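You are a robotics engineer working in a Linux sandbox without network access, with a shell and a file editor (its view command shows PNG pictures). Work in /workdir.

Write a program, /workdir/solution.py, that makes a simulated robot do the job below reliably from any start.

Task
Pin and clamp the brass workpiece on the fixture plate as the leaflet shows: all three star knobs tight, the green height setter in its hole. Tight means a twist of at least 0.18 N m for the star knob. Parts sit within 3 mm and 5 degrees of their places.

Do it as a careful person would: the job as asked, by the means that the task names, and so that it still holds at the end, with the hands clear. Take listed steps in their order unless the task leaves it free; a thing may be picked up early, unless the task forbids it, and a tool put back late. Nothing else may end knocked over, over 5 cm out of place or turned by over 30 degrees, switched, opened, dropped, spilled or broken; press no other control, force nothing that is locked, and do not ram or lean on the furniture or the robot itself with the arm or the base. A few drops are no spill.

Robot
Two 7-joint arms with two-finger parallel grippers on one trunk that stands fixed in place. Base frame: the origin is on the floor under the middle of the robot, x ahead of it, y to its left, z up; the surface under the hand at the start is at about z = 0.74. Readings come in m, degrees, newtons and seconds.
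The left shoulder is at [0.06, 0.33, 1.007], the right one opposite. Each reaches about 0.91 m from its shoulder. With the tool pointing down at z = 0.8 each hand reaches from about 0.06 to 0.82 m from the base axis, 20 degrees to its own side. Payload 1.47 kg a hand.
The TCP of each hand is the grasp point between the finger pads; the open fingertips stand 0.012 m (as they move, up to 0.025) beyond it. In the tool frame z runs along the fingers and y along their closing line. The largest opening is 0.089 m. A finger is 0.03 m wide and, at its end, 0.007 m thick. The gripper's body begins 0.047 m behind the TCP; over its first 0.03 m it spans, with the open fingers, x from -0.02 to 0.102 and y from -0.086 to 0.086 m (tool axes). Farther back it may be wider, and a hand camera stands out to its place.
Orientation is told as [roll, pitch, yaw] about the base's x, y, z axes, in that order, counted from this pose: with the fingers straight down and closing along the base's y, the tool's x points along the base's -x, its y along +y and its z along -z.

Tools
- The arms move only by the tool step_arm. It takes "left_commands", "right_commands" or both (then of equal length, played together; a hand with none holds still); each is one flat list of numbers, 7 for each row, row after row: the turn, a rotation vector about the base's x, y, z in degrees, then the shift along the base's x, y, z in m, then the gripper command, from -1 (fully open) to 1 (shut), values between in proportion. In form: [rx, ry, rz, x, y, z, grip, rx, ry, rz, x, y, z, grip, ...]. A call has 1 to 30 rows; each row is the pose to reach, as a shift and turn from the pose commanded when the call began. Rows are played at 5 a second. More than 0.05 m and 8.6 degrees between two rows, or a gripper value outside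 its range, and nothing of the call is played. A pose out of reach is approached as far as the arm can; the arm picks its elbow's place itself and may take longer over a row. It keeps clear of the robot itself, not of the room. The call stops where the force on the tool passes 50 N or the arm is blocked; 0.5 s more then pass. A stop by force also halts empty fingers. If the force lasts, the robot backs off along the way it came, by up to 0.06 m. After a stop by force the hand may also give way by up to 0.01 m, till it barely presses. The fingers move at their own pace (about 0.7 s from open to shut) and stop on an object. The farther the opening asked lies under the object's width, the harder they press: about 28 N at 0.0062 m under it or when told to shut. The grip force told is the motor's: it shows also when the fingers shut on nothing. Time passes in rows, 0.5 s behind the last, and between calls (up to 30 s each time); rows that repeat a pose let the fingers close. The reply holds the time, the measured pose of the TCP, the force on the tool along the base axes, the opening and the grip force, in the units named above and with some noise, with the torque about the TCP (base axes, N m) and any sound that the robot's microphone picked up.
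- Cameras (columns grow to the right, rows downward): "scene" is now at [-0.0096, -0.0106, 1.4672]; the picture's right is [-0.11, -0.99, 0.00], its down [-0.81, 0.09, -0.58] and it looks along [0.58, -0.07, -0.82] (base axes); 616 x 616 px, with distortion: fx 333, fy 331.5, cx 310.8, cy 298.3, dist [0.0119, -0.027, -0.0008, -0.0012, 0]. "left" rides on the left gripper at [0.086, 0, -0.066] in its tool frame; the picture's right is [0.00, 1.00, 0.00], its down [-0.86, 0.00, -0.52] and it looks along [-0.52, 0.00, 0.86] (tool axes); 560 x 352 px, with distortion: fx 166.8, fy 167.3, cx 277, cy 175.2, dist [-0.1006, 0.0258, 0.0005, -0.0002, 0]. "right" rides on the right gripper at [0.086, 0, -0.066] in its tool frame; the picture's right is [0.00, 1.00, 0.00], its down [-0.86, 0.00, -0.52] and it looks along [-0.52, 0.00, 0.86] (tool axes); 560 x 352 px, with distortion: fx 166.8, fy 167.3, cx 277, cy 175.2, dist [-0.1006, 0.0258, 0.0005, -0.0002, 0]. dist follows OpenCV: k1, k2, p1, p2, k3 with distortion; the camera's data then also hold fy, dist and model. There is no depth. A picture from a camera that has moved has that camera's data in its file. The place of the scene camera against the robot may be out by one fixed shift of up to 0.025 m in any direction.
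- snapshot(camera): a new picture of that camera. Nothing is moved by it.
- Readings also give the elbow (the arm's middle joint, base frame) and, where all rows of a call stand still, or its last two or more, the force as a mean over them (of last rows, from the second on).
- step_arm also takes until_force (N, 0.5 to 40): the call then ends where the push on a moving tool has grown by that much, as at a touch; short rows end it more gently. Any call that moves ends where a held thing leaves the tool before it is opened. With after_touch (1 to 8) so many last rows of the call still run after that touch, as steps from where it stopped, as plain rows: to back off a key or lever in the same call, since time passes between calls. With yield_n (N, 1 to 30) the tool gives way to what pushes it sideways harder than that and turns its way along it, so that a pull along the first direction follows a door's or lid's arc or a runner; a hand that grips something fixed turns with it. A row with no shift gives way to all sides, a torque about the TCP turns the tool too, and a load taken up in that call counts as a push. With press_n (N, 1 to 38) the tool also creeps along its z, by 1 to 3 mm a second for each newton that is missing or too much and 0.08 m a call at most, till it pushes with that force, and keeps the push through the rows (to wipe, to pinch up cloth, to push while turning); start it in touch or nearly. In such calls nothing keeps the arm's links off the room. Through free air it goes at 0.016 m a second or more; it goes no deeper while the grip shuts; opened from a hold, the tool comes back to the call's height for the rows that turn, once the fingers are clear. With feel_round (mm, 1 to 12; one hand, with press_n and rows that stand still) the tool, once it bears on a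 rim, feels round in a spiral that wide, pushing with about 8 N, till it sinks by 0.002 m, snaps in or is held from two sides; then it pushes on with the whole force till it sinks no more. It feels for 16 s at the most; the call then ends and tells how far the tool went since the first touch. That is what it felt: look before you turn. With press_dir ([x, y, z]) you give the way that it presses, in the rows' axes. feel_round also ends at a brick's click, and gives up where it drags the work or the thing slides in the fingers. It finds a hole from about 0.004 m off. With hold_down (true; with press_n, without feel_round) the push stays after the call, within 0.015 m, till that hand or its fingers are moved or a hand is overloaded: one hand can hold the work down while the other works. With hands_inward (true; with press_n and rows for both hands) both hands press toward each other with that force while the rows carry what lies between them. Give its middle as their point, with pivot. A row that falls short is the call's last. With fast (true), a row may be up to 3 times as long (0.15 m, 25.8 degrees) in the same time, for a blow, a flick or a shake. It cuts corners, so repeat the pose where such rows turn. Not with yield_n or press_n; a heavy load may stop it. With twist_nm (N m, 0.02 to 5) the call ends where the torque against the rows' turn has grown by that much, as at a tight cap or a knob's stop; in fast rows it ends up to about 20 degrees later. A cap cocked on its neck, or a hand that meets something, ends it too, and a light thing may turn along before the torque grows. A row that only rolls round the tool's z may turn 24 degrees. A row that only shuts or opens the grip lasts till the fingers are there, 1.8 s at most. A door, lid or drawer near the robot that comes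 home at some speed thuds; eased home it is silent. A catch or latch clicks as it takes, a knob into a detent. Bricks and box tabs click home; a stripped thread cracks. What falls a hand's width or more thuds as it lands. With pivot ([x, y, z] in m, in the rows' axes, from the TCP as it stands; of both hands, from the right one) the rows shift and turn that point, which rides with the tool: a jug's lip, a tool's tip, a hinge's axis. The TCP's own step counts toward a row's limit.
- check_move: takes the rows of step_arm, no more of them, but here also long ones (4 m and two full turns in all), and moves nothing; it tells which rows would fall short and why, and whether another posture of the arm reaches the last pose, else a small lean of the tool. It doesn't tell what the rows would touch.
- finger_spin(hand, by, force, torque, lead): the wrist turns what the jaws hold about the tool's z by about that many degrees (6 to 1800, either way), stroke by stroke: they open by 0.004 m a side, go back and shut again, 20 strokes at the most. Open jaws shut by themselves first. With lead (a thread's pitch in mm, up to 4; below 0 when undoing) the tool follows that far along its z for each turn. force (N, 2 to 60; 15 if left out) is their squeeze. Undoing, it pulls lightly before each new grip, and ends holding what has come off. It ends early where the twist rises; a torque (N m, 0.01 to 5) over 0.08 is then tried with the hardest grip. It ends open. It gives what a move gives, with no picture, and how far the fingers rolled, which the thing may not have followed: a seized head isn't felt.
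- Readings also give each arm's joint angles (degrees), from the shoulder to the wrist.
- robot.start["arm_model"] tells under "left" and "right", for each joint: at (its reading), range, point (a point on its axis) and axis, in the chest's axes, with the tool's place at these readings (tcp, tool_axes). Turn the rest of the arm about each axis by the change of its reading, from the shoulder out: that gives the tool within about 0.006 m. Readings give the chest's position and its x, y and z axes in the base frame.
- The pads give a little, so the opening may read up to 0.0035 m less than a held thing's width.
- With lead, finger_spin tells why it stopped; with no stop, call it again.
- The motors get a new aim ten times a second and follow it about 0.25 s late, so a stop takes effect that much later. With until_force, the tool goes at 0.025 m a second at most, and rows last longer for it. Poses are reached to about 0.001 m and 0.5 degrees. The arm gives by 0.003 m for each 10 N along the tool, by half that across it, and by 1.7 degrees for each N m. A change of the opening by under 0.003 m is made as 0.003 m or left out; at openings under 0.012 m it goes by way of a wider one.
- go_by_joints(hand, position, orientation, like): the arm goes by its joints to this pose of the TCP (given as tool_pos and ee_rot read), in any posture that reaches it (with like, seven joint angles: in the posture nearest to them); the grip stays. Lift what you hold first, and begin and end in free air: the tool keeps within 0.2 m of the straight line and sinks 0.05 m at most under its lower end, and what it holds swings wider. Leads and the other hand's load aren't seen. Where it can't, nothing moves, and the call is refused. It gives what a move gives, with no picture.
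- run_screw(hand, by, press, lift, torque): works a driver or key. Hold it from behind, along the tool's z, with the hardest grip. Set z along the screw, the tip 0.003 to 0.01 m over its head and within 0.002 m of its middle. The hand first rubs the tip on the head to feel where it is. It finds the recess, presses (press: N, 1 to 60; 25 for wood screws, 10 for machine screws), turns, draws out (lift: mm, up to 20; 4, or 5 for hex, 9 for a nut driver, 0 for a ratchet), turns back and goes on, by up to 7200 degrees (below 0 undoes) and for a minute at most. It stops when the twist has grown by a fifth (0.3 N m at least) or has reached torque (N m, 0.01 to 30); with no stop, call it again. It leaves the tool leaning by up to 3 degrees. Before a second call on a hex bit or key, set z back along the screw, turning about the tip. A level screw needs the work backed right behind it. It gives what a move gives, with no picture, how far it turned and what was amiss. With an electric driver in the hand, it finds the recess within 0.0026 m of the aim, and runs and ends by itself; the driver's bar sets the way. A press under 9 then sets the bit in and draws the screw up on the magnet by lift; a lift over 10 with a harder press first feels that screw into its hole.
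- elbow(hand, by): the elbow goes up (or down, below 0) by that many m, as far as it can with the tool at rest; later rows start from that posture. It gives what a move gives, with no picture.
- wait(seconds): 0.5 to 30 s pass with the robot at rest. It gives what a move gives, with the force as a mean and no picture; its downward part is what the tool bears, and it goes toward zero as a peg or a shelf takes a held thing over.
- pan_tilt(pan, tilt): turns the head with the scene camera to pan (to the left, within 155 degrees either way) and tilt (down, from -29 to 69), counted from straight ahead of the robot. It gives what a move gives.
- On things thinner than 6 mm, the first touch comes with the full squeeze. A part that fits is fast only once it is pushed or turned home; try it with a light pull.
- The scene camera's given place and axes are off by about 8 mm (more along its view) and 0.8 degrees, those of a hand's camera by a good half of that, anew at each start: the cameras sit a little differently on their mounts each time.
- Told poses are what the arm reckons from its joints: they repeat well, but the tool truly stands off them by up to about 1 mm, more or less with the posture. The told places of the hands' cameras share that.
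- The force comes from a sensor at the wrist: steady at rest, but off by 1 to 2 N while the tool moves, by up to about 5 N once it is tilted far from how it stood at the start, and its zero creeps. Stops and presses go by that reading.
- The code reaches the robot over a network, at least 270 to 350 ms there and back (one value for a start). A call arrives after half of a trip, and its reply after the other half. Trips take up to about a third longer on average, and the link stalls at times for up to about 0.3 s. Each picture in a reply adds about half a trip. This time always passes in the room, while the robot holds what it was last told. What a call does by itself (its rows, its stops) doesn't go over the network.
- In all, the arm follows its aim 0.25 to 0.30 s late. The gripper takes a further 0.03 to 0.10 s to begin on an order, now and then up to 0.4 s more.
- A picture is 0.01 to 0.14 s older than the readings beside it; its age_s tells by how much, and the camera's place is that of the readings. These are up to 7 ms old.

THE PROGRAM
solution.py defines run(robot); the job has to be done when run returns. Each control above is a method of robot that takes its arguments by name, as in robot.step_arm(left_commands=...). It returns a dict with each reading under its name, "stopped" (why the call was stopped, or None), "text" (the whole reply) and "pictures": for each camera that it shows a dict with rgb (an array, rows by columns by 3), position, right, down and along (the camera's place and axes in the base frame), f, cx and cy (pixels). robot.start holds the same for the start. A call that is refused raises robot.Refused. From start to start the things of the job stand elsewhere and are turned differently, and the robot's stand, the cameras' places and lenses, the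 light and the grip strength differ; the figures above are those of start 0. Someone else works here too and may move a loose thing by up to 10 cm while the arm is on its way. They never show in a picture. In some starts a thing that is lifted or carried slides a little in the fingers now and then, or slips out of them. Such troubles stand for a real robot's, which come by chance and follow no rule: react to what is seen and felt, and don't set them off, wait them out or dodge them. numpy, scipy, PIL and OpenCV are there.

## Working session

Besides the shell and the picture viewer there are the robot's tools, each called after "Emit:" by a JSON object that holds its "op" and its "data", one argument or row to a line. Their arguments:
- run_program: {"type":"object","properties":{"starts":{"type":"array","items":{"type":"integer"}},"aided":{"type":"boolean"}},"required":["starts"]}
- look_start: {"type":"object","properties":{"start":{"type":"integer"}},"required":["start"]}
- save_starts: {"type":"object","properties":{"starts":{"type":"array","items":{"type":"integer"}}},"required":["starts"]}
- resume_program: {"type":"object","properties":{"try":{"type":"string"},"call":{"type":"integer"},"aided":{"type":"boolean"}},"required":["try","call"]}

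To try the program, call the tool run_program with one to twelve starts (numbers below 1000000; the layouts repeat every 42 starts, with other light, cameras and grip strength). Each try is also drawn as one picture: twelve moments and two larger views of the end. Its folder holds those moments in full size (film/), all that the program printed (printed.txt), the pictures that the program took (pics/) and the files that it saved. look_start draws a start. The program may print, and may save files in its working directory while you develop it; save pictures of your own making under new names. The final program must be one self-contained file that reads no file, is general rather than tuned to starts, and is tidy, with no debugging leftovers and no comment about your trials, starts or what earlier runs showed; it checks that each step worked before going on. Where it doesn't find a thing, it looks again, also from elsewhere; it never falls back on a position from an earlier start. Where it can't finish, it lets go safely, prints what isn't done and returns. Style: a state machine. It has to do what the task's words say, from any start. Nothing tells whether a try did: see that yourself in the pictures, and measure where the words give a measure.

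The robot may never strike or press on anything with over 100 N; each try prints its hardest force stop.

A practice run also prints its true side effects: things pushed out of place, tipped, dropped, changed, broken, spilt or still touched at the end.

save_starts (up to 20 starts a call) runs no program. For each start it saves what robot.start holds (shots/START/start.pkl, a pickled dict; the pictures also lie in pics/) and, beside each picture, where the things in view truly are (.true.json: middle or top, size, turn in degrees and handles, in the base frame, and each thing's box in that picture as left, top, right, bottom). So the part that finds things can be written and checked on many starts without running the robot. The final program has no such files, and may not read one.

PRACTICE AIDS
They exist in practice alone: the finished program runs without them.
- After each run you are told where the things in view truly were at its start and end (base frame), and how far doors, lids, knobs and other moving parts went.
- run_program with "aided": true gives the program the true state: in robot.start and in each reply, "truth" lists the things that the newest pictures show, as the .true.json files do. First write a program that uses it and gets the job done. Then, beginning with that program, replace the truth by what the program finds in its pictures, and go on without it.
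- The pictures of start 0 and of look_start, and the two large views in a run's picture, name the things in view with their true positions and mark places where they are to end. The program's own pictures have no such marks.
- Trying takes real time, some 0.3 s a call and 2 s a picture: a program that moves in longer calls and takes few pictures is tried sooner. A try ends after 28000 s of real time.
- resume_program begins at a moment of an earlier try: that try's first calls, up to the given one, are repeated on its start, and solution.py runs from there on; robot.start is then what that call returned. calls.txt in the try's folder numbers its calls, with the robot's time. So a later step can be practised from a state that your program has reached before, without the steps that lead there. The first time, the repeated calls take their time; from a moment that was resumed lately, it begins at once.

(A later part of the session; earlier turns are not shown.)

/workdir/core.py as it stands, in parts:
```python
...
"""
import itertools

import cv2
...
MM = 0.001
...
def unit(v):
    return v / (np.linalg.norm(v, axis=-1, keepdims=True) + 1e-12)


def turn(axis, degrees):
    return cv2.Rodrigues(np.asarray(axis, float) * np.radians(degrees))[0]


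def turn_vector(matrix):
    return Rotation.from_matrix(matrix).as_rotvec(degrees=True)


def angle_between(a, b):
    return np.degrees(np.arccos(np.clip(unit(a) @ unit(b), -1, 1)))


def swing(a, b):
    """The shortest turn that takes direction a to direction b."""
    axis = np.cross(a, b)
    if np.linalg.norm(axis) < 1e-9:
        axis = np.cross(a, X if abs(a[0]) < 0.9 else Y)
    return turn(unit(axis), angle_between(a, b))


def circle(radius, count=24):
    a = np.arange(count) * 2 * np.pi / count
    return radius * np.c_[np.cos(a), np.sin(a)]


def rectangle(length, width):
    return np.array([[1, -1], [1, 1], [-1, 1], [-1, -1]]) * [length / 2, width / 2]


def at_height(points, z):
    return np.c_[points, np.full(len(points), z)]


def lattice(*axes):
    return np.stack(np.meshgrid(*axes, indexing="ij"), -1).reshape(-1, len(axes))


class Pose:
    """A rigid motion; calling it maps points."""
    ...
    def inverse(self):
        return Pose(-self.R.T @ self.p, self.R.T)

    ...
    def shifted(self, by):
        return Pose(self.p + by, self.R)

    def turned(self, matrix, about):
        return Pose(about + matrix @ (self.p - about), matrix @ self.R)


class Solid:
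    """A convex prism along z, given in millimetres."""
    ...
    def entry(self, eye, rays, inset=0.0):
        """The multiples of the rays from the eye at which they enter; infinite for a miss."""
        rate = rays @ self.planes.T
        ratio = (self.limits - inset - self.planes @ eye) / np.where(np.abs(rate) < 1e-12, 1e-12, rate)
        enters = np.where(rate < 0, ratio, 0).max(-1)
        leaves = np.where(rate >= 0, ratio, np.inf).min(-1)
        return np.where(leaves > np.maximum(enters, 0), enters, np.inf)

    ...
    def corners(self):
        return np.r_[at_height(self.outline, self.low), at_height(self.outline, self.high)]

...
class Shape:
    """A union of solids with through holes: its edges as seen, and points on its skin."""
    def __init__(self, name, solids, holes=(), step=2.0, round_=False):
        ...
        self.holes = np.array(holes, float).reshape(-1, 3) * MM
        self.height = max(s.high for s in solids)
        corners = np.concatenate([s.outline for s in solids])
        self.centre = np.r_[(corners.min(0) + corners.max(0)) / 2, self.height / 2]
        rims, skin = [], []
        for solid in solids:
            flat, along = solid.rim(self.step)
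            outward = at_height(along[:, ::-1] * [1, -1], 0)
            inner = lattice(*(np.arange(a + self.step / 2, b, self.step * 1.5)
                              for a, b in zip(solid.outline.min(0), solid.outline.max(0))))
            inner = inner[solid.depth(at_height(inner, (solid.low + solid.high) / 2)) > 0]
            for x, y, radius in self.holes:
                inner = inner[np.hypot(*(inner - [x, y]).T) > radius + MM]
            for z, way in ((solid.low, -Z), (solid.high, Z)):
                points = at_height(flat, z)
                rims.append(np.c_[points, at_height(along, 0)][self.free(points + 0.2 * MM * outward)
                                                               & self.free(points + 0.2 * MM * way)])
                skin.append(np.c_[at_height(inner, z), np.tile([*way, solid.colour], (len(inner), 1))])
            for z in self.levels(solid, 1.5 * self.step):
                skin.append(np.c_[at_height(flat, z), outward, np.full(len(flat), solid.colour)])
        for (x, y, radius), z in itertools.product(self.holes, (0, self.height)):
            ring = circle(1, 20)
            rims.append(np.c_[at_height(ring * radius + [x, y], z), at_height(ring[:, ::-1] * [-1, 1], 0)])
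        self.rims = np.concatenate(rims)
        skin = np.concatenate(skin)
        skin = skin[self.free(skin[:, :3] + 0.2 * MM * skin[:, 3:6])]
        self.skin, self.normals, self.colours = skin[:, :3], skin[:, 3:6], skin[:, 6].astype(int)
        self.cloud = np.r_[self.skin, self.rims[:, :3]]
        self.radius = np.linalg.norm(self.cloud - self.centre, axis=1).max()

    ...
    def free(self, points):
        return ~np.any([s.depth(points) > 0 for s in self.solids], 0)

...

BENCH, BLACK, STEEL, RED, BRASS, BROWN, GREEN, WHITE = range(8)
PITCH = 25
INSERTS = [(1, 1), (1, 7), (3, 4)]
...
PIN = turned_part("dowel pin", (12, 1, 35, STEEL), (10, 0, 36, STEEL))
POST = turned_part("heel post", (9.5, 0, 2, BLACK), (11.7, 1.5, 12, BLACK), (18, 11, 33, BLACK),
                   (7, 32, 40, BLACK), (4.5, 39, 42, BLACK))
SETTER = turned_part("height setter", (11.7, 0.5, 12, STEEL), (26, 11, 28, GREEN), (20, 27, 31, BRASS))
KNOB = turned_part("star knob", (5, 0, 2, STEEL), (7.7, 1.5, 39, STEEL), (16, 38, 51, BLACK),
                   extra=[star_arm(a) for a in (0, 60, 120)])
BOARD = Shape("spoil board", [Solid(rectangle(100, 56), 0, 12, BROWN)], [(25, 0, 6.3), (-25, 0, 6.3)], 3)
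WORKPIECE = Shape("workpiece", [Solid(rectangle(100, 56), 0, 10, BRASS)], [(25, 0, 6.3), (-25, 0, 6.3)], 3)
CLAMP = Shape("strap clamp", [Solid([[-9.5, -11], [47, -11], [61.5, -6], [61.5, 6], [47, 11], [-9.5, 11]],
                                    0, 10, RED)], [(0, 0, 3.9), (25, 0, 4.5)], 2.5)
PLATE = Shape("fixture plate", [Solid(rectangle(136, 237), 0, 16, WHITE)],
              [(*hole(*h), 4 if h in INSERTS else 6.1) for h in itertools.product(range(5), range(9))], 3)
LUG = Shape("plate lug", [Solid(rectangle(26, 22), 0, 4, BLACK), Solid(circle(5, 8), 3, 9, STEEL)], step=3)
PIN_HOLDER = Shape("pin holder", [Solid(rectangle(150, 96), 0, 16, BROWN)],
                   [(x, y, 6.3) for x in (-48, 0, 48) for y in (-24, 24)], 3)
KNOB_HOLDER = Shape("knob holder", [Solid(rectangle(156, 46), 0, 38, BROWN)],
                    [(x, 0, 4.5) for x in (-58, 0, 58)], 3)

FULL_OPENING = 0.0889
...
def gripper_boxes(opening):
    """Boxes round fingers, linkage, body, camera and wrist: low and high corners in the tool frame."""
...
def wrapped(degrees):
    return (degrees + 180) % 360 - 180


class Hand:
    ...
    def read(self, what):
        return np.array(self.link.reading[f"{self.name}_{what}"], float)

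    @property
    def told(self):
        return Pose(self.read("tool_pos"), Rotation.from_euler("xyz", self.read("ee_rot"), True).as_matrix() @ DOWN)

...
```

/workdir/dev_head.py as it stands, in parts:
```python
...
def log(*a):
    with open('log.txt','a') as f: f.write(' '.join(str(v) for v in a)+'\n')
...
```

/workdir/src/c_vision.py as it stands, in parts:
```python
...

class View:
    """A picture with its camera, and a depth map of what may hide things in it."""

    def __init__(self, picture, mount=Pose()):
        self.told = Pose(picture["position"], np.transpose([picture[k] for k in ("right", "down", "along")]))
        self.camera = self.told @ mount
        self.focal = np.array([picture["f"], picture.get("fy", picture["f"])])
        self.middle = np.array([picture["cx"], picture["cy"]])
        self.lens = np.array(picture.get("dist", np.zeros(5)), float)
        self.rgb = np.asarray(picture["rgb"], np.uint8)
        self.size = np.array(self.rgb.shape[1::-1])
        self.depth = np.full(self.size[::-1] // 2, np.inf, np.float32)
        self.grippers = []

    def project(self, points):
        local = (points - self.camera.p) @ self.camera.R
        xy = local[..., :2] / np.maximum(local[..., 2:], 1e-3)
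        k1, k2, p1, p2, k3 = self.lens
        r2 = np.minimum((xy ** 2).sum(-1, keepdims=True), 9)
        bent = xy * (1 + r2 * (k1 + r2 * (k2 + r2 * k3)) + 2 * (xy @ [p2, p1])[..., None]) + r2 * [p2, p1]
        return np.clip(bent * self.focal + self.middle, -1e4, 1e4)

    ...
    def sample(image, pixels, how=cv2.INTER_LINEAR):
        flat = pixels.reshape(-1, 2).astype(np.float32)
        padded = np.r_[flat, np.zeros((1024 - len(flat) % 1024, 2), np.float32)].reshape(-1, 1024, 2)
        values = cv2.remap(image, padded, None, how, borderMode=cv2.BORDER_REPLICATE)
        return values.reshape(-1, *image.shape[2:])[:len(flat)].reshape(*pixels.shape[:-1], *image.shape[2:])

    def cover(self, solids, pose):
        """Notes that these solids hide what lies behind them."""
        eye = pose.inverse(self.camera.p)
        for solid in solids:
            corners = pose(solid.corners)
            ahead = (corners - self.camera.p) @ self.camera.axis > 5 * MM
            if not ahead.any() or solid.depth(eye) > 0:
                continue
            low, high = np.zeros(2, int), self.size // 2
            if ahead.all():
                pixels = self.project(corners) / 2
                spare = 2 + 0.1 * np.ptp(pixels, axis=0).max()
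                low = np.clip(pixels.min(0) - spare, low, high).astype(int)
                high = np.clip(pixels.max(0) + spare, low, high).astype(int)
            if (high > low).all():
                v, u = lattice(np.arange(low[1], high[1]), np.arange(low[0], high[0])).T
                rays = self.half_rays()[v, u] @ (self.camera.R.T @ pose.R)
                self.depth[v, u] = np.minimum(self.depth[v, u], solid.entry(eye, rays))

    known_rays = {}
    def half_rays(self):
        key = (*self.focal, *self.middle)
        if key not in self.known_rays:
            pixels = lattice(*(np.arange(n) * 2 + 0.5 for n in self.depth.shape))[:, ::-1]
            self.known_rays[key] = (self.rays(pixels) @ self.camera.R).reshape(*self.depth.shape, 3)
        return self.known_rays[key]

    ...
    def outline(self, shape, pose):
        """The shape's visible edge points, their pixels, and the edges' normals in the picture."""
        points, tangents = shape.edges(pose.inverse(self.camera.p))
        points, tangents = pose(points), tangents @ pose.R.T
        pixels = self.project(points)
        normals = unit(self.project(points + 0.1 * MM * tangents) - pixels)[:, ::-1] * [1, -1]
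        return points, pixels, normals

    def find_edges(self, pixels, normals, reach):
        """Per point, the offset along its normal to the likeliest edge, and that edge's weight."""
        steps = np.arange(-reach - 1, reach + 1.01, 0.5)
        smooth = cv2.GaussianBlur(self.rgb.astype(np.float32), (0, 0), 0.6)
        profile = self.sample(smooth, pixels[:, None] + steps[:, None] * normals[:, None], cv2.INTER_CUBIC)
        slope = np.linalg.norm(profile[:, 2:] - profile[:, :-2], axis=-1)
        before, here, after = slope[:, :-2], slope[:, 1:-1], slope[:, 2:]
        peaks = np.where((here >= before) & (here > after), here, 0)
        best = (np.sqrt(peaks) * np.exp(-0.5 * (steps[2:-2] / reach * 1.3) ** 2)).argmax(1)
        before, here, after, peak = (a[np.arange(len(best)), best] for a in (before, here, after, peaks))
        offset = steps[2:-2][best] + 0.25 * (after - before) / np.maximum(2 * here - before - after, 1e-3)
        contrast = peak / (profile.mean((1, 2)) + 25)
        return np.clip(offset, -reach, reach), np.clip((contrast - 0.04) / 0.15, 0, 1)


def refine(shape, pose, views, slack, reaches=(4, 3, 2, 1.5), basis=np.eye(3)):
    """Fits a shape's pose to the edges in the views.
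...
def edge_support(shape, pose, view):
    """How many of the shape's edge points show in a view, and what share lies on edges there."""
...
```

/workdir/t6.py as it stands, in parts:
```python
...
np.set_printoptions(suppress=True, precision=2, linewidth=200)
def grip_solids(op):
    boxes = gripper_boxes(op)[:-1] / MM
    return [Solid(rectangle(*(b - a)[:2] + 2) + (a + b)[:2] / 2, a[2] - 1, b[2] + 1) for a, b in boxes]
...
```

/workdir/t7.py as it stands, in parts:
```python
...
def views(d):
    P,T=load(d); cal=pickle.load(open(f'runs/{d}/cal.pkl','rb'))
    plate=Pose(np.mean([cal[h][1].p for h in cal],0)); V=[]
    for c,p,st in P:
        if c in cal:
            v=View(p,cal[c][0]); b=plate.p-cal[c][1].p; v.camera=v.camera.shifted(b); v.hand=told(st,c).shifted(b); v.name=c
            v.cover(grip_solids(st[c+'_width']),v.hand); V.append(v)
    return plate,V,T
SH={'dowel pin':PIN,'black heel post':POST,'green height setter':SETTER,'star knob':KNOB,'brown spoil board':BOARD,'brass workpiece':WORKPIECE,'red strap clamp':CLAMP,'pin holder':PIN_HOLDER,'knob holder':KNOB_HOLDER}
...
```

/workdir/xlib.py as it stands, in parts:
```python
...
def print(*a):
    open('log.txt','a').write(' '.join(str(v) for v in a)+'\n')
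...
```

View /workdir/v/a.png

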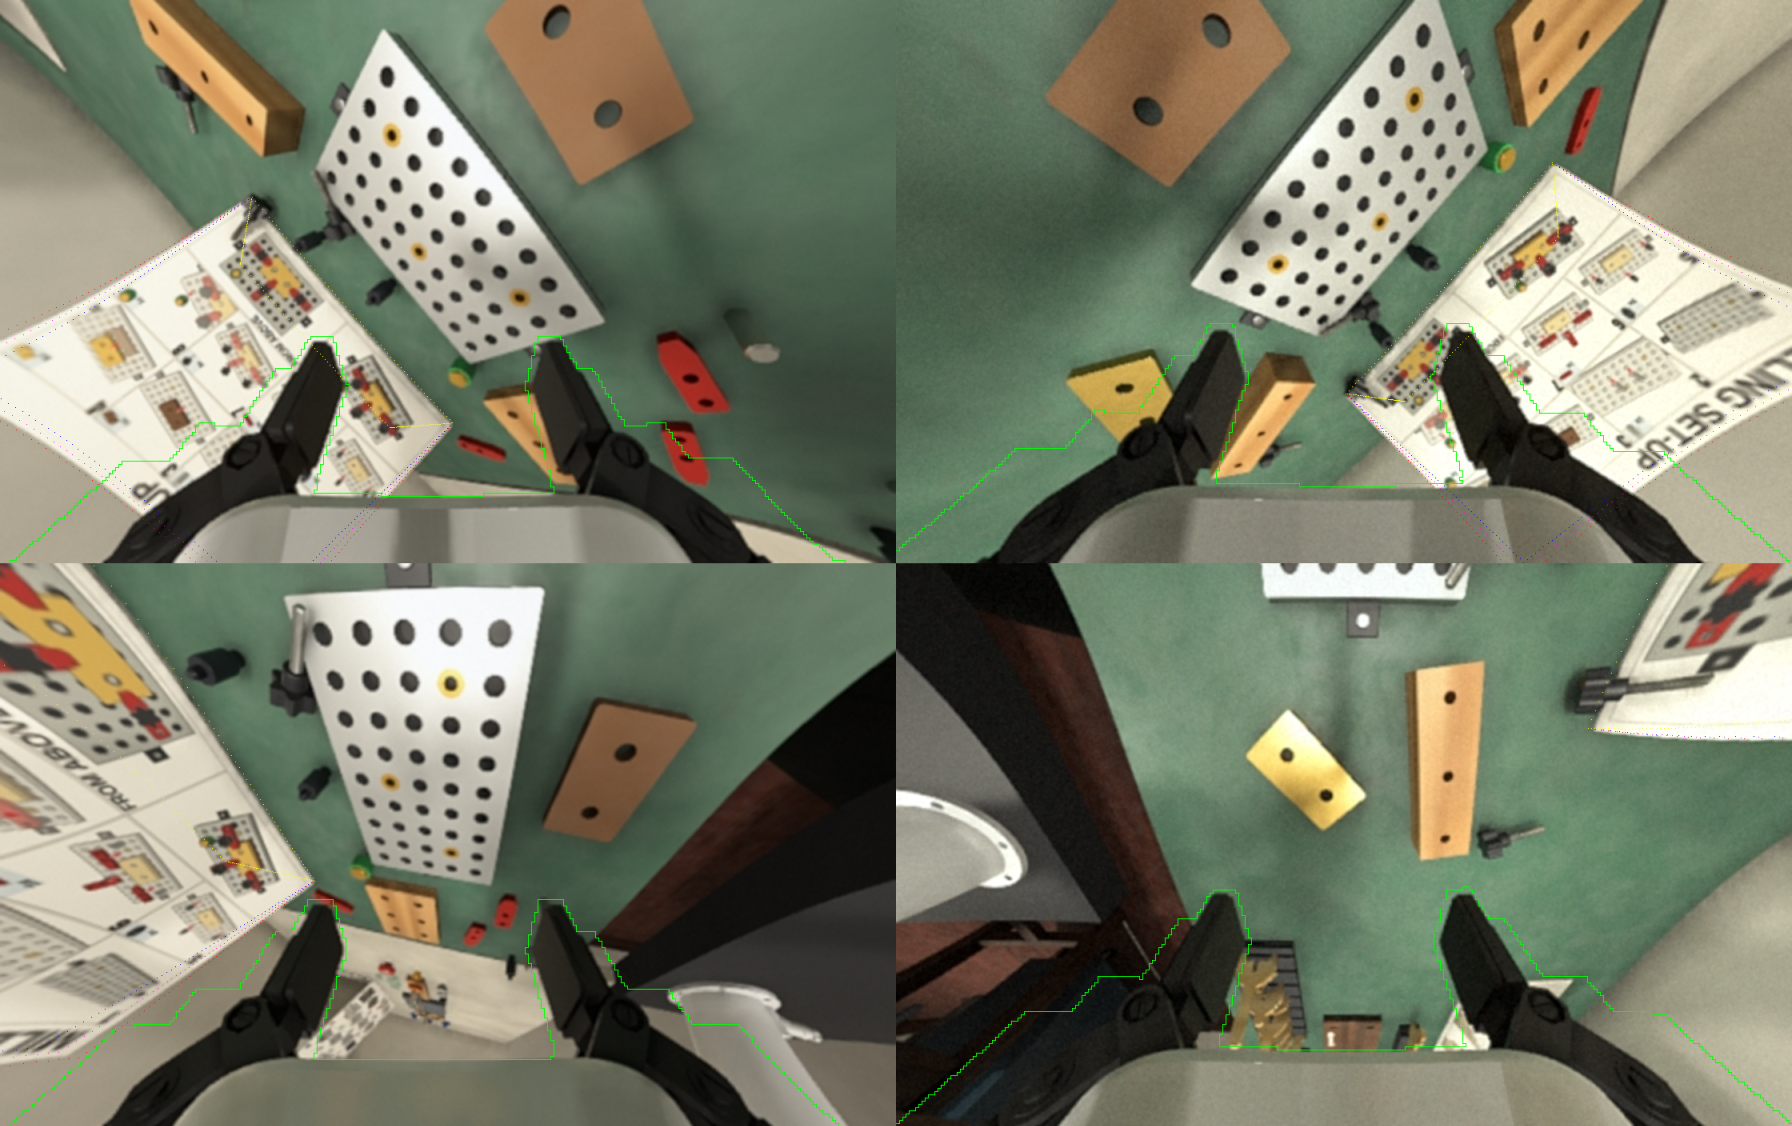

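```bash
cd /workdir && python3 - <<'EOF'
s=open('src/b_shapes.py').read()
s=s.replace('''BENCH, BLACK, STEEL, RED, BRASS, BROWN, GREEN, WHITE = range(8)
''','''BENCH, BLACK, STEEL, RED, BRASS, BROWN, WOOD, GREEN, WHITE, PAPER, ANY = range(11)
''')
s=s.replace('''PIN_HOLDER = Shape("pin holder", [Solid(rectangle(150, 96), 0, 16, BROWN)],
                   [(x, y, 6.3) for x in (-48, 0, 48) for y in (-24, 24)], 3)
KNOB_HOLDER = Shape("knob holder", [Solid(rectangle(156, 46), 0, 38, BROWN)],
                    [(x, 0, 4.5) for x in (-58, 0, 58)], 3)
''','''PIN_HOLDER = Shape("pin holder", [Solid(rectangle(150, 96), 0, 16, WOOD)],
                   [(x, y, 6.4) for x in (-50, 0, 50) for y in (-24, 24)], 3)
KNOB_HOLDER = Shape("knob holder", [Solid(rectangle(156, 46), 0, 38, WOOD)],
                    [(x, 0, 4.5) for x in (-58, 0, 58)], 3)
LEAFLET = Shape("leaflet", [Solid([[0, 0], [193, 0], [153, 265]], 0, 420, PAPER)], step=6)
''')
s=s.replace('''LUG = Shape("plate lug", [Solid(rectangle(26, 22), 0, 4, BLACK), Solid(circle(5, 8), 3, 9, STEEL)], step=3)''','''LUG = Shape("plate lug", [Solid(rectangle(22, 22), 0, 5, ANY), Solid(circle(5, 8), 4, 9, ANY)], step=3)''')
open('src/b_shapes.py','w').write(s)

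s=open('src/c_vision.py').read()
s=s.replace('''class View:
    """A picture with its camera, and a depth map of what may hide things in it."""
''','''# Each material's looks, facing up and facing sideways, as (share, mean, spread) of
# log(red / green), log(blue / green) and log brightness, all relative to the bench mat.
LOOKS = {
    BENCH: [[(0.8, (0, 0, 0), (0.03, 0.02, 0.07)), (0.1, (0.07, 0.04, 0.05), (0.04, 0.03, 0.08)),
             (0.05, (0, 0, -0.2), (0.04, 0.03, 0.15)), (0.05, (0.27, 0.04, 0.6), (0.03, 0.025, 0.2))]] * 2,
    BLACK: [[(1, (0.16, 0.15, -0.65), (0.06, 0.06, 0.3))], [(1, (0.07, 0.1, -1.05), (0.08, 0.06, 0.27))]],
    STEEL: [[(1, (0.2, 0.07, 0.25), (0.045, 0.035, 0.3))],
            [(0.75, (0.03, -0.015, -0.33), (0.045, 0.03, 0.15)), (0.25, (0.2, 0.07, -0.1), (0.05, 0.04, 0.4))]],
    RED: [[(1, (1.25, 0.02, -0.2), (0.2, 0.05, 0.2))], [(1, (1.05, -0.03, -0.9), (0.35, 0.07, 0.35))]],
    BRASS: [[(0.7, (0.4, -0.5, 0.3), (0.04, 0.07, 0.25)), (0.3, (0.31, -0.2, 0.85), (0.05, 0.17, 0.15))],
            [(1, (0.24, -0.52, -0.55), (0.1, 0.17, 0.3))]],
    BROWN: [[(1, (0.51, -0.13, 0.12), (0.035, 0.025, 0.14))], [(1, (0.45, -0.16, -0.85), (0.08, 0.05, 0.33))]],
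    WOOD: [[(1, (0.49, -0.24, 0.35), (0.035, 0.045, 0.15))], [(1, (0.47, -0.32, -0.55), (0.05, 0.06, 0.27))]],
    GREEN: [[(1, (-0.35, -0.35, -0.2), (0.2, 0.12, 0.25))], [(1, (-0.55, -0.42, -0.75), (0.17, 0.1, 0.23))]],
    WHITE: [[(1, (0.23, 0.13, 0.72), (0.025, 0.025, 0.22))], [(1, (0.08, 0.04, -0.37), (0.07, 0.04, 0.25))]],
    PAPER: [[(1, (0.24, 0.1, 0.75), (0.03, 0.03, 0.25))]] * 2,
}
TONE_LOW, TONE_STEP, TONE_COUNT = np.array([-0.9, -0.8, -1.7]), np.array([0.025, 0.025, 0.07]), (100, 46, 42)


def likelihood_tables():
    """Log likelihoods of every tone: per material and facing, and per material as a backdrop."""
    tones = (lattice(*map(np.arange, TONE_COUNT)) + 0.5) * TONE_STEP + TONE_LOW
    faces = np.array([[np.log(sum(share / np.prod(spread) / (1 + (((tones - mean) / spread) ** 2).sum(1) / 5) ** 4
                                  for share, mean, spread in look) + 0.05) for look in LOOKS[material]]
                      for material in range(ANY)], np.float32)
    backdrops = np.r_[faces.max(1), [faces.max((0, 1))]]
    backdrops[PAPER] = backdrops[ANY]
    return faces, backdrops


FACE_TABLE, BACKDROP_TABLE = likelihood_tables()


class View:
    """A picture with its camera, and maps of the depth and material of what is known to be in it."""
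''')
s=s.replace('''        self.grippers = []
''','''        self.material = np.full(self.depth.shape, ANY, np.uint8)
        self.backdrop = None

    @functools.cached_property
    def smooth(self):
        return cv2.GaussianBlur(self.rgb, (0, 0), 0.6)

    @functools.cached_property
    def tones(self):
        """Each pixel's place in the likelihood tables."""
        logs = np.log(cv2.GaussianBlur(self.rgb.astype(np.float32), (0, 0), 0.8) + 8)
        red, green, blue = np.moveaxis(logs, 2, 0)
        tones = np.dstack([red - green, blue - green, logs.mean(2)])
        mat = (tones[..., 0] < -0.11) & (tones[..., 0] > -0.45) & (tones[..., 1] < 0) & (green > np.log(40))
        if mat.sum() > 500:
            tones -= np.median(tones[mat], 0)
        mat = (np.abs(tones) < [0.1, 0.07, 0.6]).all(2).astype(np.float32)
        local = cv2.GaussianBlur(cv2.resize(np.dstack([mat * tones[..., 2], mat]), None, fx=0.25, fy=0.25,
                                            interpolation=cv2.INTER_AREA), (0, 0), 3)
        tones[..., 2] -= cv2.resize(local[..., 0] / (local[..., 1] + 0.05), tuple(self.size))
        index = np.clip((tones - TONE_LOW) / TONE_STEP, 0, np.subtract(TONE_COUNT, 1)).astype(int)
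        return np.ravel_multi_index(np.moveaxis(index, 2, 0), TONE_COUNT).astype(np.int32)

    def evidence(self, points, material, sideways, against=None):
        """Per point, from -1 to 1, how far its pixel looks like that material and not like the backdrop; and whether it shows."""
        if self.backdrop is None:
            near = np.ones((3, 3), np.uint8)
            self.backdrop = np.where(cv2.dilate(self.material, near) == cv2.erode(self.material, near),
                                     self.material, ANY)
        pixels = self.project(points)
        u, v = np.moveaxis(np.clip(pixels + 0.5, 0, self.size - 1).astype(int), -1, 0)
        tone = self.tones[v, u]
        behind = self.backdrop[v // 2, u // 2] if against is None else against
        odds = FACE_TABLE[material, sideways, tone] - BACKDROP_TABLE[behind, tone]
        return np.clip(odds / 3, -1, 1), self.shows(points, pixels)
''')
s=s.replace('''    def cover(self, solids, pose):
        """Notes that these solids hide what lies behind them."""
        eye = pose.inverse(self.camera.p)
        for solid in solids:''','''    def cover(self, shape, pose):
        """Notes that a shape stands here and hides what lies behind it."""
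        eye, self.backdrop = pose.inverse(self.camera.p), None
        for solid in shape.solids:''')
s=s.replace('''                self.depth[v, u] = np.minimum(self.depth[v, u], solid.entry(eye, rays))
''','''                depth = solid.entry(eye, rays)
                nearer = depth < self.depth[v, u]
                v, u, depth, rays = v[nearer], u[nearer], depth[nearer], rays[nearer]
                self.depth[v, u], self.material[v, u] = depth, solid.colour
                hits = eye + rays * depth[:, None]
                for x, y, radius in shape.holes:
                    inside = np.hypot(hits[:, 0] - x, hits[:, 1] - y) < max(radius, 7 * MM)
                    self.material[v[inside], u[inside]] = ANY

    def clear(self, ground):
        """Forgets all that was covered; the bench lies within the ground's outline."""
        rays = self.half_rays() @ self.camera.R.T
        hits = self.camera.p + rays * ((ground.high - self.camera.p[2]) / np.minimum(rays[..., 2:], -1e-6))
        self.material[:] = np.where(ground.depth(hits - MM * Z) > 0, BENCH, ANY)
        self.depth[:], self.backdrop = np.inf, None
        for shape, pose in self.arms:
            self.cover(shape, pose)
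''')
s=s.replace('''        self.backdrop = None

    @functools''','''        self.backdrop = None
        self.arms = []

    @functools''')
s=s.replace('''        smooth = cv2.GaussianBlur(self.rgb.astype(np.float32), (0, 0), 0.6)
        profile = self.sample(smooth, pixels[:, None] + steps[:, None] * normals[:, None], cv2.INTER_CUBIC)
''','''        profile = self.sample(self.smooth, pixels[:, None] + steps[:, None] * normals[:, None], cv2.INTER_CUBIC)
        profile = profile.astype(np.float32)
''')
open('src/c_vision.py','w').write(s)
s=open('src/a_geometry.py').read()
s=s.replace('import itertools\n','import functools\nimport itertools\nfrom types import SimpleNamespace\n')
open('src/a_geometry.py','w').write(s)
s=open('src/b_shapes.py').read()
s+='''

def gripper_shape(opening, with_camera=True):
    boxes = gripper_boxes(opening)[:None if with_camera else -1] / MM
    solids = [Solid(rectangle(*(b - a)[:2] + 1) + (a + b)[:2] / 2, a[2], b[2] + 1, ANY) for a, b in boxes]
    return SimpleNamespace(solids=solids, holes=())
'''
open('src/b_shapes.py','w').write(s)
EOF
cat > src/c_work_finder.py <<'EOF'


# ---------------------------------------------------------------- finding things

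# Per shape: its telltale material, whether that faces sideways, the heights (mm) at which to look
# for it, the size (mm) of its patch, and the point (mm) of the shape that lies under the patch.
SIGNS = {
    PIN_HOLDER: (WOOD, 0, (16,), 25, (0, 0, 8)),
    KNOB_HOLDER: (WOOD, 0, (38,), 20, (0, 0, 19)),
    BOARD: (BROWN, 0, (12, 28), 18, (0, 0, 6)),
    WORKPIECE: (BRASS, 0, (10, 28), 18, (0, 0, 5)),
    CLAMP: (RED, 0, (9, 26), 12, (24, 0, 5)),
    SETTER: (GREEN, 1, (16, 30), 7, (0, 0, 19)),
    KNOB: (BLACK, 1, (14, 30), 6, (0, 0, 54)),
    POST: (BLACK, 1, (12, 27), 5, (0, 0, 21)),
    PIN: (STEEL, 0, (11, 27, 36), 3, (0, 0, 18)),
}
EASEL = np.array([X, Z, -Y]).T


class Thing:
    def __init__(self, shape, pose):
        self.shape, self.pose = shape, pose

    @property
    def centre(self):
        return self.pose(self.shape.centre)

    @property
    def cloud(self):
        return self.pose(self.shape.cloud)


def nearest_views(views, point, count):
    """The views that show a place best, with their weights."""
    around = point + 12 * MM * np.array([X + Z, Y + Z, Z - X, Z - Y, Z])
    weights = [v.shows(around).mean() * min(1, 0.2 / np.linalg.norm(v.camera.p - point)) ** 2 for v in views]
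    return [(views[i], weights[i]) for i in np.argsort(weights)[::-1][:count] if weights[i] > 0]


def colour_score(shape, places, turns, weighted_views):
    """Per pose, the area (mm²) of the shape's image whose colours speak for it, less the area against it."""
    every = max(1, len(shape.skin) // 260)
    pick = np.random.default_rng(0).permutation(len(shape.skin))[::every]
    points = shape.skin[pick] @ turns.transpose(0, 2, 1) + places[:, None]
    normals = shape.normals[pick] @ turns.transpose(0, 2, 1)
    sideways = (normals[..., 2] < 0.5).astype(int)
    total = np.zeros(len(places))
    for view, weight in weighted_views:
        facing = (unit(view.camera.p - points) * normals).sum(-1)
        pose, point = np.nonzero(facing > 0)
        odds, shows = view.evidence(points[pose, point], shape.colours[pick][point], sideways[pose, point])
        total += weight * np.bincount(pose, odds * shows * facing[pose, point] * shape.areas[pick][point], len(places))
    return total * every / MM ** 2 / (sum(w for _, w in weighted_views) + 0.3)


def climb(shape, pose, weighted_views, spread, rounds=7):
    """Improves a pose's colour score by a narrowing random search; spread is in millimetres and degrees."""
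    chance = np.random.default_rng(1)
    for step in range(rounds):
        moves = chance.normal(size=(28, 6)) * spread * 0.75 ** step
        moves[0] = 0
        for _ in range(2):
            spins = Rotation.from_rotvec(moves[:, 3:], True).as_matrix()
            centre = pose(shape.centre)
            places = centre + moves[:, :3] * MM + spins @ (pose.p - centre)
            scores = colour_score(shape, places, spins @ pose.R, weighted_views)
            best = np.argsort(-scores)
            moves = np.r_[moves[best[:1]], [moves[best[:n]].mean(0) for n in (2, 4, 7)]]
        pose = Pose(places[best[0]], spins[best[0]] @ pose.R)
    return scores[best[0]], pose


def rest_turns(shape):
    """The ways in which a shape may stand, lie or lean."""
    if not shape.round:
        return [turn(Z, yaw) for yaw in range(0, 360 if shape is CLAMP else 180, 15)]
    tilts = {PIN: (90,), POST: (90, 65, 115), SETTER: (90, 65), KNOB: (90, 70, 110, 140)}[shape]
    turns = [turn(Z, yaw) @ turn(X, tilt) for tilt in tilts for yaw in range(0, 360, 20)]
    ends = (0, 180) if shape in (SETTER, KNOB) else (0,)
    return turns + [turn(Z, yaw) @ turn(X, tilt) for tilt in ends for yaw in ((0, 20, 40) if shape is KNOB else (0,))]


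class Finder:
    """Looks for things in a set of views, in which the things known so far are covered."""

    def __init__(self, views, ground, known):
        self.views, self.ground, self.known = views, ground, []
        for view in views:
            view.clear(ground)
        for thing in known:
            self.note(thing)

    def note(self, thing):
        self.known.append(thing)
        for view in self.views:
            view.cover(thing.shape, thing.pose)

    def evidence(self, points, material, sideways, against=None):
        total, weights = 0, 0.3
        for view in self.views:
            odds, shows = view.evidence(points, material, sideways, against)
            weight = shows * np.minimum(1, 0.04 / ((points - view.camera.p) ** 2).sum(-1))
            total, weights = total + weight * odds, weights + weight
        return total / weights

    def patches(self, shape, low, high, count):
        """The places between two corners where the shape's telltale colour shows most."""
        material, sideways, heights, size, _ = SIGNS[shape]
        step = np.clip(size / 2, 2.5, 6) * MM
        xs, ys = (np.arange(a, b, step) for a, b in zip(low, high))
        grid = lattice(xs, ys)
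        layers = [self.evidence(at_height(grid, self.ground.high + h * MM), material, sideways) for h in heights]
        strength = np.max([cv2.GaussianBlur(np.maximum(layer, 0).reshape(len(xs), -1), (0, 0), size * MM / step * 0.8)
                           for layer in layers], 0)
        peaks = (strength == cv2.dilate(strength, np.ones((7, 7)))) & (strength > 0.08)
        return grid[peaks.ravel()][np.argsort(-strength[peaks])[:count]]

    def floors(self, spot):
        """The heights on which a thing near this spot may rest."""
        tops = [t.pose.p[2] + t.shape.height for t in self.known if t.shape is not LEAFLET
                and t.shape.solids[0].depth(t.pose.inverse([*spot, t.centre[2]])) > -8 * MM]
        return [self.ground.high] + tops

    def propose(self, shape, spot):
        """The best pose for a shape whose telltale patch lies at this spot, and its score."""
        views = nearest_views(self.views, np.r_[spot, self.ground.high + 20 * MM], 8)
        turns = np.array(rest_turns(shape))
        lowest = (turns @ shape.rims[:, :3].T)[:, 2].min(1)
        flat = spot - (turns @ SIGNS[shape][4])[:, :2] * MM
        places = np.concatenate([np.c_[flat, floor - lowest] for floor in self.floors(spot)])
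        turns = np.tile(turns, (len(places) // len(turns), 1, 1))
        order = np.argsort(-colour_score(shape, places, turns, views))
        seeds = []
        for i in order:
            if all(angle_between(turns[i][:, 2 if shape.round else 0], turns[j][:, 2 if shape.round else 0]) > 50
                   for j in seeds):
                seeds.append(i)
            if len(seeds) == 3:
                break
        reach = SIGNS[shape][3] / 2
        spread = [reach, reach, 2, 7, 7, 7] if shape.round else [reach, reach, 1, 1, 1, 5]
        return max((climb(shape, Pose(places[i], turns[i]), views, spread) for i in seeds), key=lambda c: c[0])

    def settle(self, shape, pose, slack=2.0):
        """Fits a pose to the edges, and sets it level where it nearly is."""
        views = [v for v, _ in nearest_views(self.views, pose(shape.centre), 8)]
        pose = refine(shape, pose, views, [slack] * 3 + [3 * slack] * 3)
        for direction in (Z, -Z):
            if angle_between(pose.axis, direction) < (10 if shape.round else 2.5):
                pose = pose.turned(swing(pose.axis, direction), pose(shape.centre))
                lowest = pose(shape.rims[:, :3])[:, 2].min()
                rests = abs(lowest - self.ground.high) < 3 * MM
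                pose = pose.shifted(rests * (self.ground.high - lowest) * Z)
                return refine(shape, pose, views, [1, 1, 0.01 if rests else 1, 0.01, 0.01, 3], (2, 1.5))
        return pose

    def merit(self, shape, pose):
        """How well the colours and the edges bear a pose out, each from 0 to 1."""
        views = nearest_views(self.views, pose(shape.centre), 8)
        colour = colour_score(shape, pose.p[None], pose.R[None], views)[0] * MM ** 2 / (shape.areas.sum() / 4)
        counts, shares = np.array([(n * w, s) for v, w in views for n, s in [edge_support(shape, pose, v)]]
                                  + [(1, 0)]).T
        return colour, counts @ shares / counts.sum()

    def find(self, wanted, low, high):
        """Finds the wanted shapes, which may share a colour, between two corners."""
        wanted, found, offers = list(wanted), [], []
        for shape in dict.fromkeys(wanted):
            for spot in self.patches(shape, low, high, 2 * len(wanted) + 2):
                offers.append([*self.offer(shape, spot), shape, spot, len(self.known)])
        while offers and wanted:
            best = offers.pop(int(np.argmax([offer[0] for offer in offers])))
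            worth, pose, shape, spot, age = best
            if worth <= 0 or shape not in wanted:
                continue
            if any(np.linalg.norm(t.centre[:2] - spot) < t.shape.radius + shape.radius for t in self.known[age:]):
                offers.append([*self.offer(shape, spot), shape, spot, len(self.known)])
                continue
            wanted.remove(shape)
            found.append(Thing(shape, pose))
            self.note(found[-1])
        return found

    def offer(self, shape, spot):
        score, pose = self.propose(shape, spot)
        if score * MM ** 2 < 0.02 * shape.areas.sum():
            return 0, pose
        pose = self.settle(shape, pose)
        colour, edges = self.merit(shape, pose)
        log('offer', shape.name, pose(shape.centre), int(angle_between(pose.axis, Z)), '%d %.2f %.2f' % (score, colour, edges))
        return (colour > 0.1 and edges > 0.2) * colour * edges * shape.areas.sum(), pose

    def find_leaflet(self, plate):
        views = nearest_views(self.views, plate.p + 0.14 * X, 12)
        spins = lattice(np.arange(0.14, 0.33, 0.03), np.arange(-0.15, 0.16, 0.05), (-12, 0, 12))
        turns = np.array([turn(Z, yaw) @ EASEL for yaw in spins[:, 2]])
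        places = plate.p + at_height(spins[:, :2], 0) - turns @ (0.21 * Z)
        best = colour_score(LEAFLET, places, turns, views).argmax()
        pose = climb(LEAFLET, Pose(places[best], turns[best]), views, [15, 25, 0, 0, 0, 5], 9)[1]
        pose = refine(LEAFLET, pose, [v for v, _ in views], [8, 8, 0.01, 0.01, 0.01, 3], (6, 4, 3, 2))
        self.note(Thing(LEAFLET, pose))
        return self.known[-1]
EOF
python3 - <<'EOF'
s=open('/workdir/src/a_geometry.py').read()
old=s[s.index("            for z, way in ((solid.low, -Z)"):s.index("        for (x, y, radius), z in")]
new='''            for z, way in ((solid.low, -Z), (solid.high, Z)):
                points = at_height(flat, z)
                rims.append(np.c_[points, at_height(along, 0)][self.free(points + 0.2 * MM * outward)
                                                               & self.free(points + 0.2 * MM * way)])
                traits = [*way, solid.colour, (1.5 * self.step) ** 2]
                skin.append(np.c_[at_height(inner, z), np.tile(traits, (len(inner), 1))])
            levels = self.levels(solid, 1.5 * self.step)
            area = np.linalg.norm(solid.sides, axis=1).sum() * (solid.high - solid.low) / len(flat) / len(levels)
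            for z in levels:
                skin.append(np.c_[at_height(flat, z), outward, np.tile([solid.colour, area], (len(flat), 1))])
'''
s=s.replace(old,new)
s=s.replace("        self.skin, self.normals, self.colours = skin[:, :3], skin[:, 3:6], skin[:, 6].astype(int)\n","        self.skin, self.normals = skin[:, :3], skin[:, 3:6]\n        self.colours, self.areas = skin[:, 6].astype(int), skin[:, 7]\n")
s=s.replace("np.arange(a + self.step / 2, b, self.step * 1.5)","np.arange(a + self.step * 0.75, b, self.step * 1.5)")
open('/workdir/src/a_geometry.py','w').write(s)
s=open('/workdir/t6.py').read()
s=s[:s.index('def grip_solids')]+"def grip_solids(op): return gripper_shape(op,False)\n"+s[s.index('def told'):]
open('/workdir/t6.py','w').write(s)
s=open('/workdir/t7.py').read()
s=s.replace("v.cover(grip_solids(st[c+'_width']),v.hand)","v.arms=[(grip_solids(st[c+'_width']),v.hand)]")
open('/workdir/t7.py','w').write(s)
EOF
./build.sh; cat > t8.py <<'EOF'
from t7 import *
import core
np.set_printoptions(suppress=True, precision=3, linewidth=200)
verbose='-v' in sys.argv
core.log=print if verbose else lambda *a:None
for d in [a for a in sys.argv[1:] if a[0]!='-']:
    plate,V,T=views(d); t0=time.time()
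    ground=Solid(rectangle(620,1000)+plate.p[:2]/MM+[95,0],plate.p[2]/MM-20,plate.p[2]/MM)
    F=Finder(V,ground,[Thing(PLATE,plate)]+[Thing(LUG,plate.shifted(s*0.1295*Y)) for s in(-1,1)])
    lf=F.find_leaflet(plate); tl=[t for t in T if t['name']=='clamping leaflet'][0]
    print(d,'leaflet',(lf.pose([.0965,0,.21])[:2]-tl['centre'][:2])*1000,round(turn_vector(lf.pose.R@EASEL.T)[2]-90-tl['yaw'],1),round(time.time()-t0,1))
    lo,hi=plate.p[:2]+[-.22,-.46],plate.p[:2]+[.33,.43]
    for w in ([PIN_HOLDER],[KNOB_HOLDER],[BOARD],[WORKPIECE],[CLAMP]*3,[SETTER],[KNOB]*3+[POST]*3,[PIN]*2):
        t0=time.time(); got=F.find(w,lo,hi); o=[]
        for g in got:
            t=min([t for t in T if SH.get(t['name']) is g.shape],key=lambda t:np.linalg.norm(g.centre-t['centre']))
            e=(g.centre-t['centre'])*1000; tilt=angle_between(g.pose.axis,Z)
            o.append('%s %.1f,%.1f,%.1f t%d/%d'%(g.shape.name.split()[-1],*e,tilt,t['tilt'])+(' y%.0f'%wrapped(turn_vector(g.pose.R)[2]-t['yaw']) if not g.shape.round else ''))
        print('   ','' if len(got)==len(w) else 'MISSING',' | '.join(o),'(%.1fs)'%(time.time()-t0))
EOF
python3 t8.py 009_start14 -v
```

```text
009_start14 leaflet [5.442 3.659] 0.5 1.0
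offer pin holder [0.563 0.235 0.748] 0 8382 0.97 0.88
offer pin holder [ 0.589 -0.245  0.748] 0 2715 0.28 0.08
offer pin holder [ 0.348 -0.026  0.748] 0 807 -0.15 0.17
     holder -0.0,0.3,-0.4 t0/0 y-180 (0.9s)
offer knob holder [ 0.588 -0.247  0.759] 0 5027 0.77 0.87
offer knob holder [ 0.588 -0.247  0.759] 0 5959 0.77 0.87
offer knob holder [ 0.385 -0.044  0.758] 2 952 0.05 0.09
offer knob holder [ 0.533 -0.255  0.759] 2 938 0.12 0.11
     holder -0.3,-0.2,-0.4 t0/0 y180 (0.8s)
offer spoil board [ 0.386 -0.027  0.746] 0 4504 1.25 0.79
     board -0.3,0.8,-0.4 t0/0 y-180 (0.3s)
offer workpiece [ 0.472 -0.256  0.745] 0 3685 1.13 0.84
     workpiece -0.3,0.1,-0.4 t0/0 y-0 (0.5s)
offer strap clamp [0.424 0.178 0.745] 0 1211 1.07 0.84
offer strap clamp [0.46  0.268 0.745] 0 1223 1.07 0.86
offer strap clamp [0.7   0.258 0.745] 0 988 0.92 0.85
offer strap clamp [0.7   0.258 0.745] 0 1041 0.92 0.85
     clamp -0.2,0.9,-0.4 t0/0 y-0 | clamp 0.1,0.8,-0.4 t0/0 y0 | clamp -0.2,0.3,-0.4 t0/0 y0 (1.2s)
offer height setter [0.599 0.113 0.755] 0 598 0.75 0.67
     setter 0.4,-0.1,-0.4 t0/0 (0.5s)
offer star knob [ 0.59  -0.098  0.756] 93 858 0.67 0.57
offer star knob [ 0.675 -0.106  0.745] 60 309 0.25 0.29
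offer star knob [ 0.68  -0.316  0.754] 89 741 0.57 0.60
offer star knob [0.594 0.004 0.752] 75 136 0.07 0.17
offer star knob [0.396 0.354 0.763] 100 306 0.25 0.24
offer star knob [ 0.679 -0.318  0.753] 87 598 0.51 0.58
offer star knob [ 0.722 -0.179  0.769] 121 344 0.21 0.63
offer star knob [0.4   0.348 0.77 ] 131 122 0.11 0.23
offer heel post [ 0.604 -0.079  0.751] 114 469 0.71 0.39
offer heel post [ 0.654 -0.096  0.761] 0 429 0.69 0.74
offer heel post [ 0.613 -0.004  0.761] 0 375 0.60 0.74
offer heel post [0.39  0.332 0.761] 0 351 0.56 0.74
offer heel post [ 0.662 -0.319  0.753] 95 339 0.53 0.51
offer heel post [ 0.658 -0.325  0.751] 89 326 0.45 0.51
offer heel post [ 0.703 -0.18   0.753] 123 302 0.38 0.45
offer heel post [0.386 0.344 0.751] 99 113 0.23 0.35
     knob 1.5,0.3,-2.9 t93/99 | knob -0.0,-1.3,-0.3 t89/90 | post -0.0,0.1,-0.4 t0/0 | post 0.4,0.3,-0.4 t0/0 | post -0.4,0.9,-0.4 t0/0 | knob -0.6,-0.7,-0.3 t121/124 (5.3s)
offer dowel pin [0.385 0.143 0.758] 0 196 0.51 0.66
offer dowel pin [0.371 0.284 0.758] 0 185 0.47 0.73
offer dowel pin [0.375 0.365 0.74 ] 79 190 0.57 0.48
offer dowel pin [0.5   0.364 0.743] 88 279 0.74 0.42
offer dowel pin [0.336 0.364 0.743] 90 227 0.59 0.44
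offer dowel pin [0.484 0.364 0.743] 86 278 0.72 0.41
     pin -0.1,0.2,-0.4 t0/0 | pin 0.1,0.6,-0.4 t0/0 (1.5s)
```

```bash
cd /workdir && (python3 t8.py 009_start{0,3,8} > v/o1.txt & python3 t8.py 009_start{12,20,21} > v/o2.txt; wait); cat v/o1.txt v/o2.txt
```

```text
009_start0 leaflet [5.974 2.664] 0.6 2.3
     holder 0.6,-0.5,-0.3 t0/0 y180 (1.0s)
     holder 0.3,-1.1,-0.3 t0/0 y180 (0.9s)
     board 0.1,-0.5,-0.3 t0/0 y-0 (0.5s)
     workpiece 0.3,-0.8,-0.3 t0/0 y180 (0.3s)
     clamp -0.3,-0.4,-0.3 t0/0 y-0 | clamp 0.7,-0.8,-0.3 t0/0 y-0 | clamp 1.5,-0.5,-0.3 t0/0 y-0 (1.1s)
     setter 0.4,-1.0,-0.2 t89/90 (0.5s)
     knob 0.6,-0.9,-0.4 t89/90 | knob 0.3,-0.8,-0.1 t89/90 | knob 1.0,-1.9,-1.0 t88/90 | post 0.9,-0.8,-0.2 t90/90 | post 0.2,-1.1,-0.3 t0/0 | post 0.6,-0.0,-0.3 t0/0 (4.4s)
     pin -207.0,236.4,-14.3 t90/0 | pin -108.5,236.9,-17.1 t100/0 (1.9s)
009_start3 leaflet [ 2.574 -3.227] 0.1 3.4
     holder -1.3,0.8,-0.5 t0/0 y180 (1.0s)
     holder -1.4,0.6,-0.5 t0/0 y180 (0.9s)
     board -1.1,1.0,-0.5 t0/0 y-180 (0.3s)
     workpiece -1.4,0.9,-0.5 t0/0 y-0 (0.6s)
     clamp -1.1,0.9,-0.5 t0/0 y0 | clamp -1.7,1.3,-0.5 t0/0 y-1 | clamp -1.7,0.6,-0.5 t0/0 y-0 (0.8s)
     setter -1.5,0.5,-0.5 t0/0 (0.6s)
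     knob -1.8,1.3,-0.4 t89/90 | knob -1.3,0.9,-0.3 t89/90 | knob -1.1,0.4,-0.9 t90/90 | post -0.9,1.0,-0.5 t0/0 | post -1.3,0.5,-0.5 t0/0 | post -0.9,0.4,-0.5 t0/0 (5.0s)
     pin -220.7,106.0,-13.5 t90/0 | pin -115.1,106.6,-14.4 t89/0 (1.9s)
009_start8 leaflet [  3.791 -30.054] 5.7 1.8
     holder 0.9,1.3,-0.4 t0/0 y180 (1.0s)
     holder 0.9,1.0,-0.4 t0/0 y-180 (0.9s)
     board 0.9,0.6,-0.4 t0/0 y0 (0.3s)
     workpiece 1.2,1.5,-0.4 t0/0 y0 (0.5s)
     clamp 0.4,1.6,-0.4 t0/0 y1 | clamp 1.2,1.6,-0.4 t0/0 y-0 | clamp 0.8,1.3,0.1 t2/0 y-0 (0.9s)
     setter 1.2,1.2,-0.4 t0/0 (0.5s)
     knob 0.8,0.9,-0.6 t89/90 | knob 0.4,-1.1,-3.4 t97/90 | post 0.1,0.9,-0.4 t0/0 | post 0.7,0.9,-0.4 t0/0 | post 1.2,1.2,-0.4 t0/0 | knob -23.2,-0.8,-29.2 t92/180 (6.1s)
     pin -175.7,191.9,-13.8 t87/0 | pin 0.3,1.6,-0.4 t0/0 (1.6s)
009_start12 leaflet [2.677 3.316] 0.3 2.6
     holder -0.9,-0.5,-0.2 t0/0 y180 (1.1s)
     holder -0.9,-0.8,-0.2 t0/0 y-180 (0.8s)
     board -0.9,-0.3,-0.2 t0/0 y-180 (0.2s)
     workpiece -1.2,-0.0,-0.2 t0/0 y180 (0.5s)
     clamp -1.4,-1.0,-0.2 t0/0 y-0 | clamp -0.6,0.4,-0.2 t0/0 y0 | clamp -0.7,-0.9,-0.2 t0/0 y-0 (1.2s)
     setter -0.5,-1.2,-0.2 t0/0 (0.5s)
    MISSING knob -1.0,-0.3,-0.3 t89/90 | knob -0.9,-0.7,0.1 t89/90 | knob -0.3,-0.8,0.1 t90/90 | post -1.0,-0.8,-0.2 t0/0 | post -0.9,-0.5,-0.2 t0/0 (4.3s)
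     pin -0.8,-0.6,-0.2 t0/0 | pin -0.5,0.1,-0.2 t0/0 (1.6s)
009_start20 leaflet [ 4.797 -2.911] -0.2 3.6
     holder 0.5,0.5,-0.3 t0/0 y180 (1.0s)
     holder 0.3,0.1,-0.3 t0/0 y-180 (1.0s)
     board 0.1,-0.3,-0.3 t0/0 y0 (0.4s)
     workpiece 0.4,0.6,-0.3 t0/0 y0 (0.5s)
     clamp 0.9,0.9,-0.3 t0/0 y0 | clamp 1.0,0.7,-0.3 t0/0 y-0 | clamp -0.3,0.6,-0.3 t0/0 y0 (0.9s)
     setter 0.4,1.0,-0.3 t0/0 (0.5s)
     knob 0.2,0.3,-0.4 t89/90 | knob 0.5,0.8,-0.2 t90/90 | knob 0.6,0.2,-1.6 t93/95 | post 0.7,0.2,-0.4 t90/90 | post 0.3,0.7,-0.3 t0/0 | post 0.3,0.1,-0.3 t0/0 (4.2s)
     pin 1.0,0.3,-0.3 t0/0 | pin -112.1,256.6,-15.0 t91/0 (1.5s)
009_start21 leaflet [4.518 4.384] 0.2 1.7
     holder -0.1,1.5,-0.8 t0/0 y-180 (1.4s)
     holder 0.1,2.0,-0.8 t0/0 y180 (0.7s)
     board 1.0,1.9,-0.8 t0/0 y-0 (0.3s)
     workpiece 0.5,1.5,-0.8 t0/0 y-180 (0.6s)
     clamp -0.7,1.1,-0.8 t0/0 y-1 | clamp -0.3,1.2,-0.8 t0/0 y0 | clamp -0.2,1.7,-0.8 t0/0 y0 (1.2s)
     setter -0.9,1.7,-0.8 t0/0 (0.5s)
    MISSING knob 0.1,1.1,-1.9 t88/90 | knob 1.1,1.9,-1.6 t89/90 | post 0.2,1.8,-0.8 t0/0 | post 0.0,1.0,-0.8 t0/0 | post -0.2,2.1,-0.8 t0/0 (3.8s)
     pin -0.4,1.4,-0.8 t0/0 | pin -1.9,176.0,-14.5 t89/0 (1.5s)
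```

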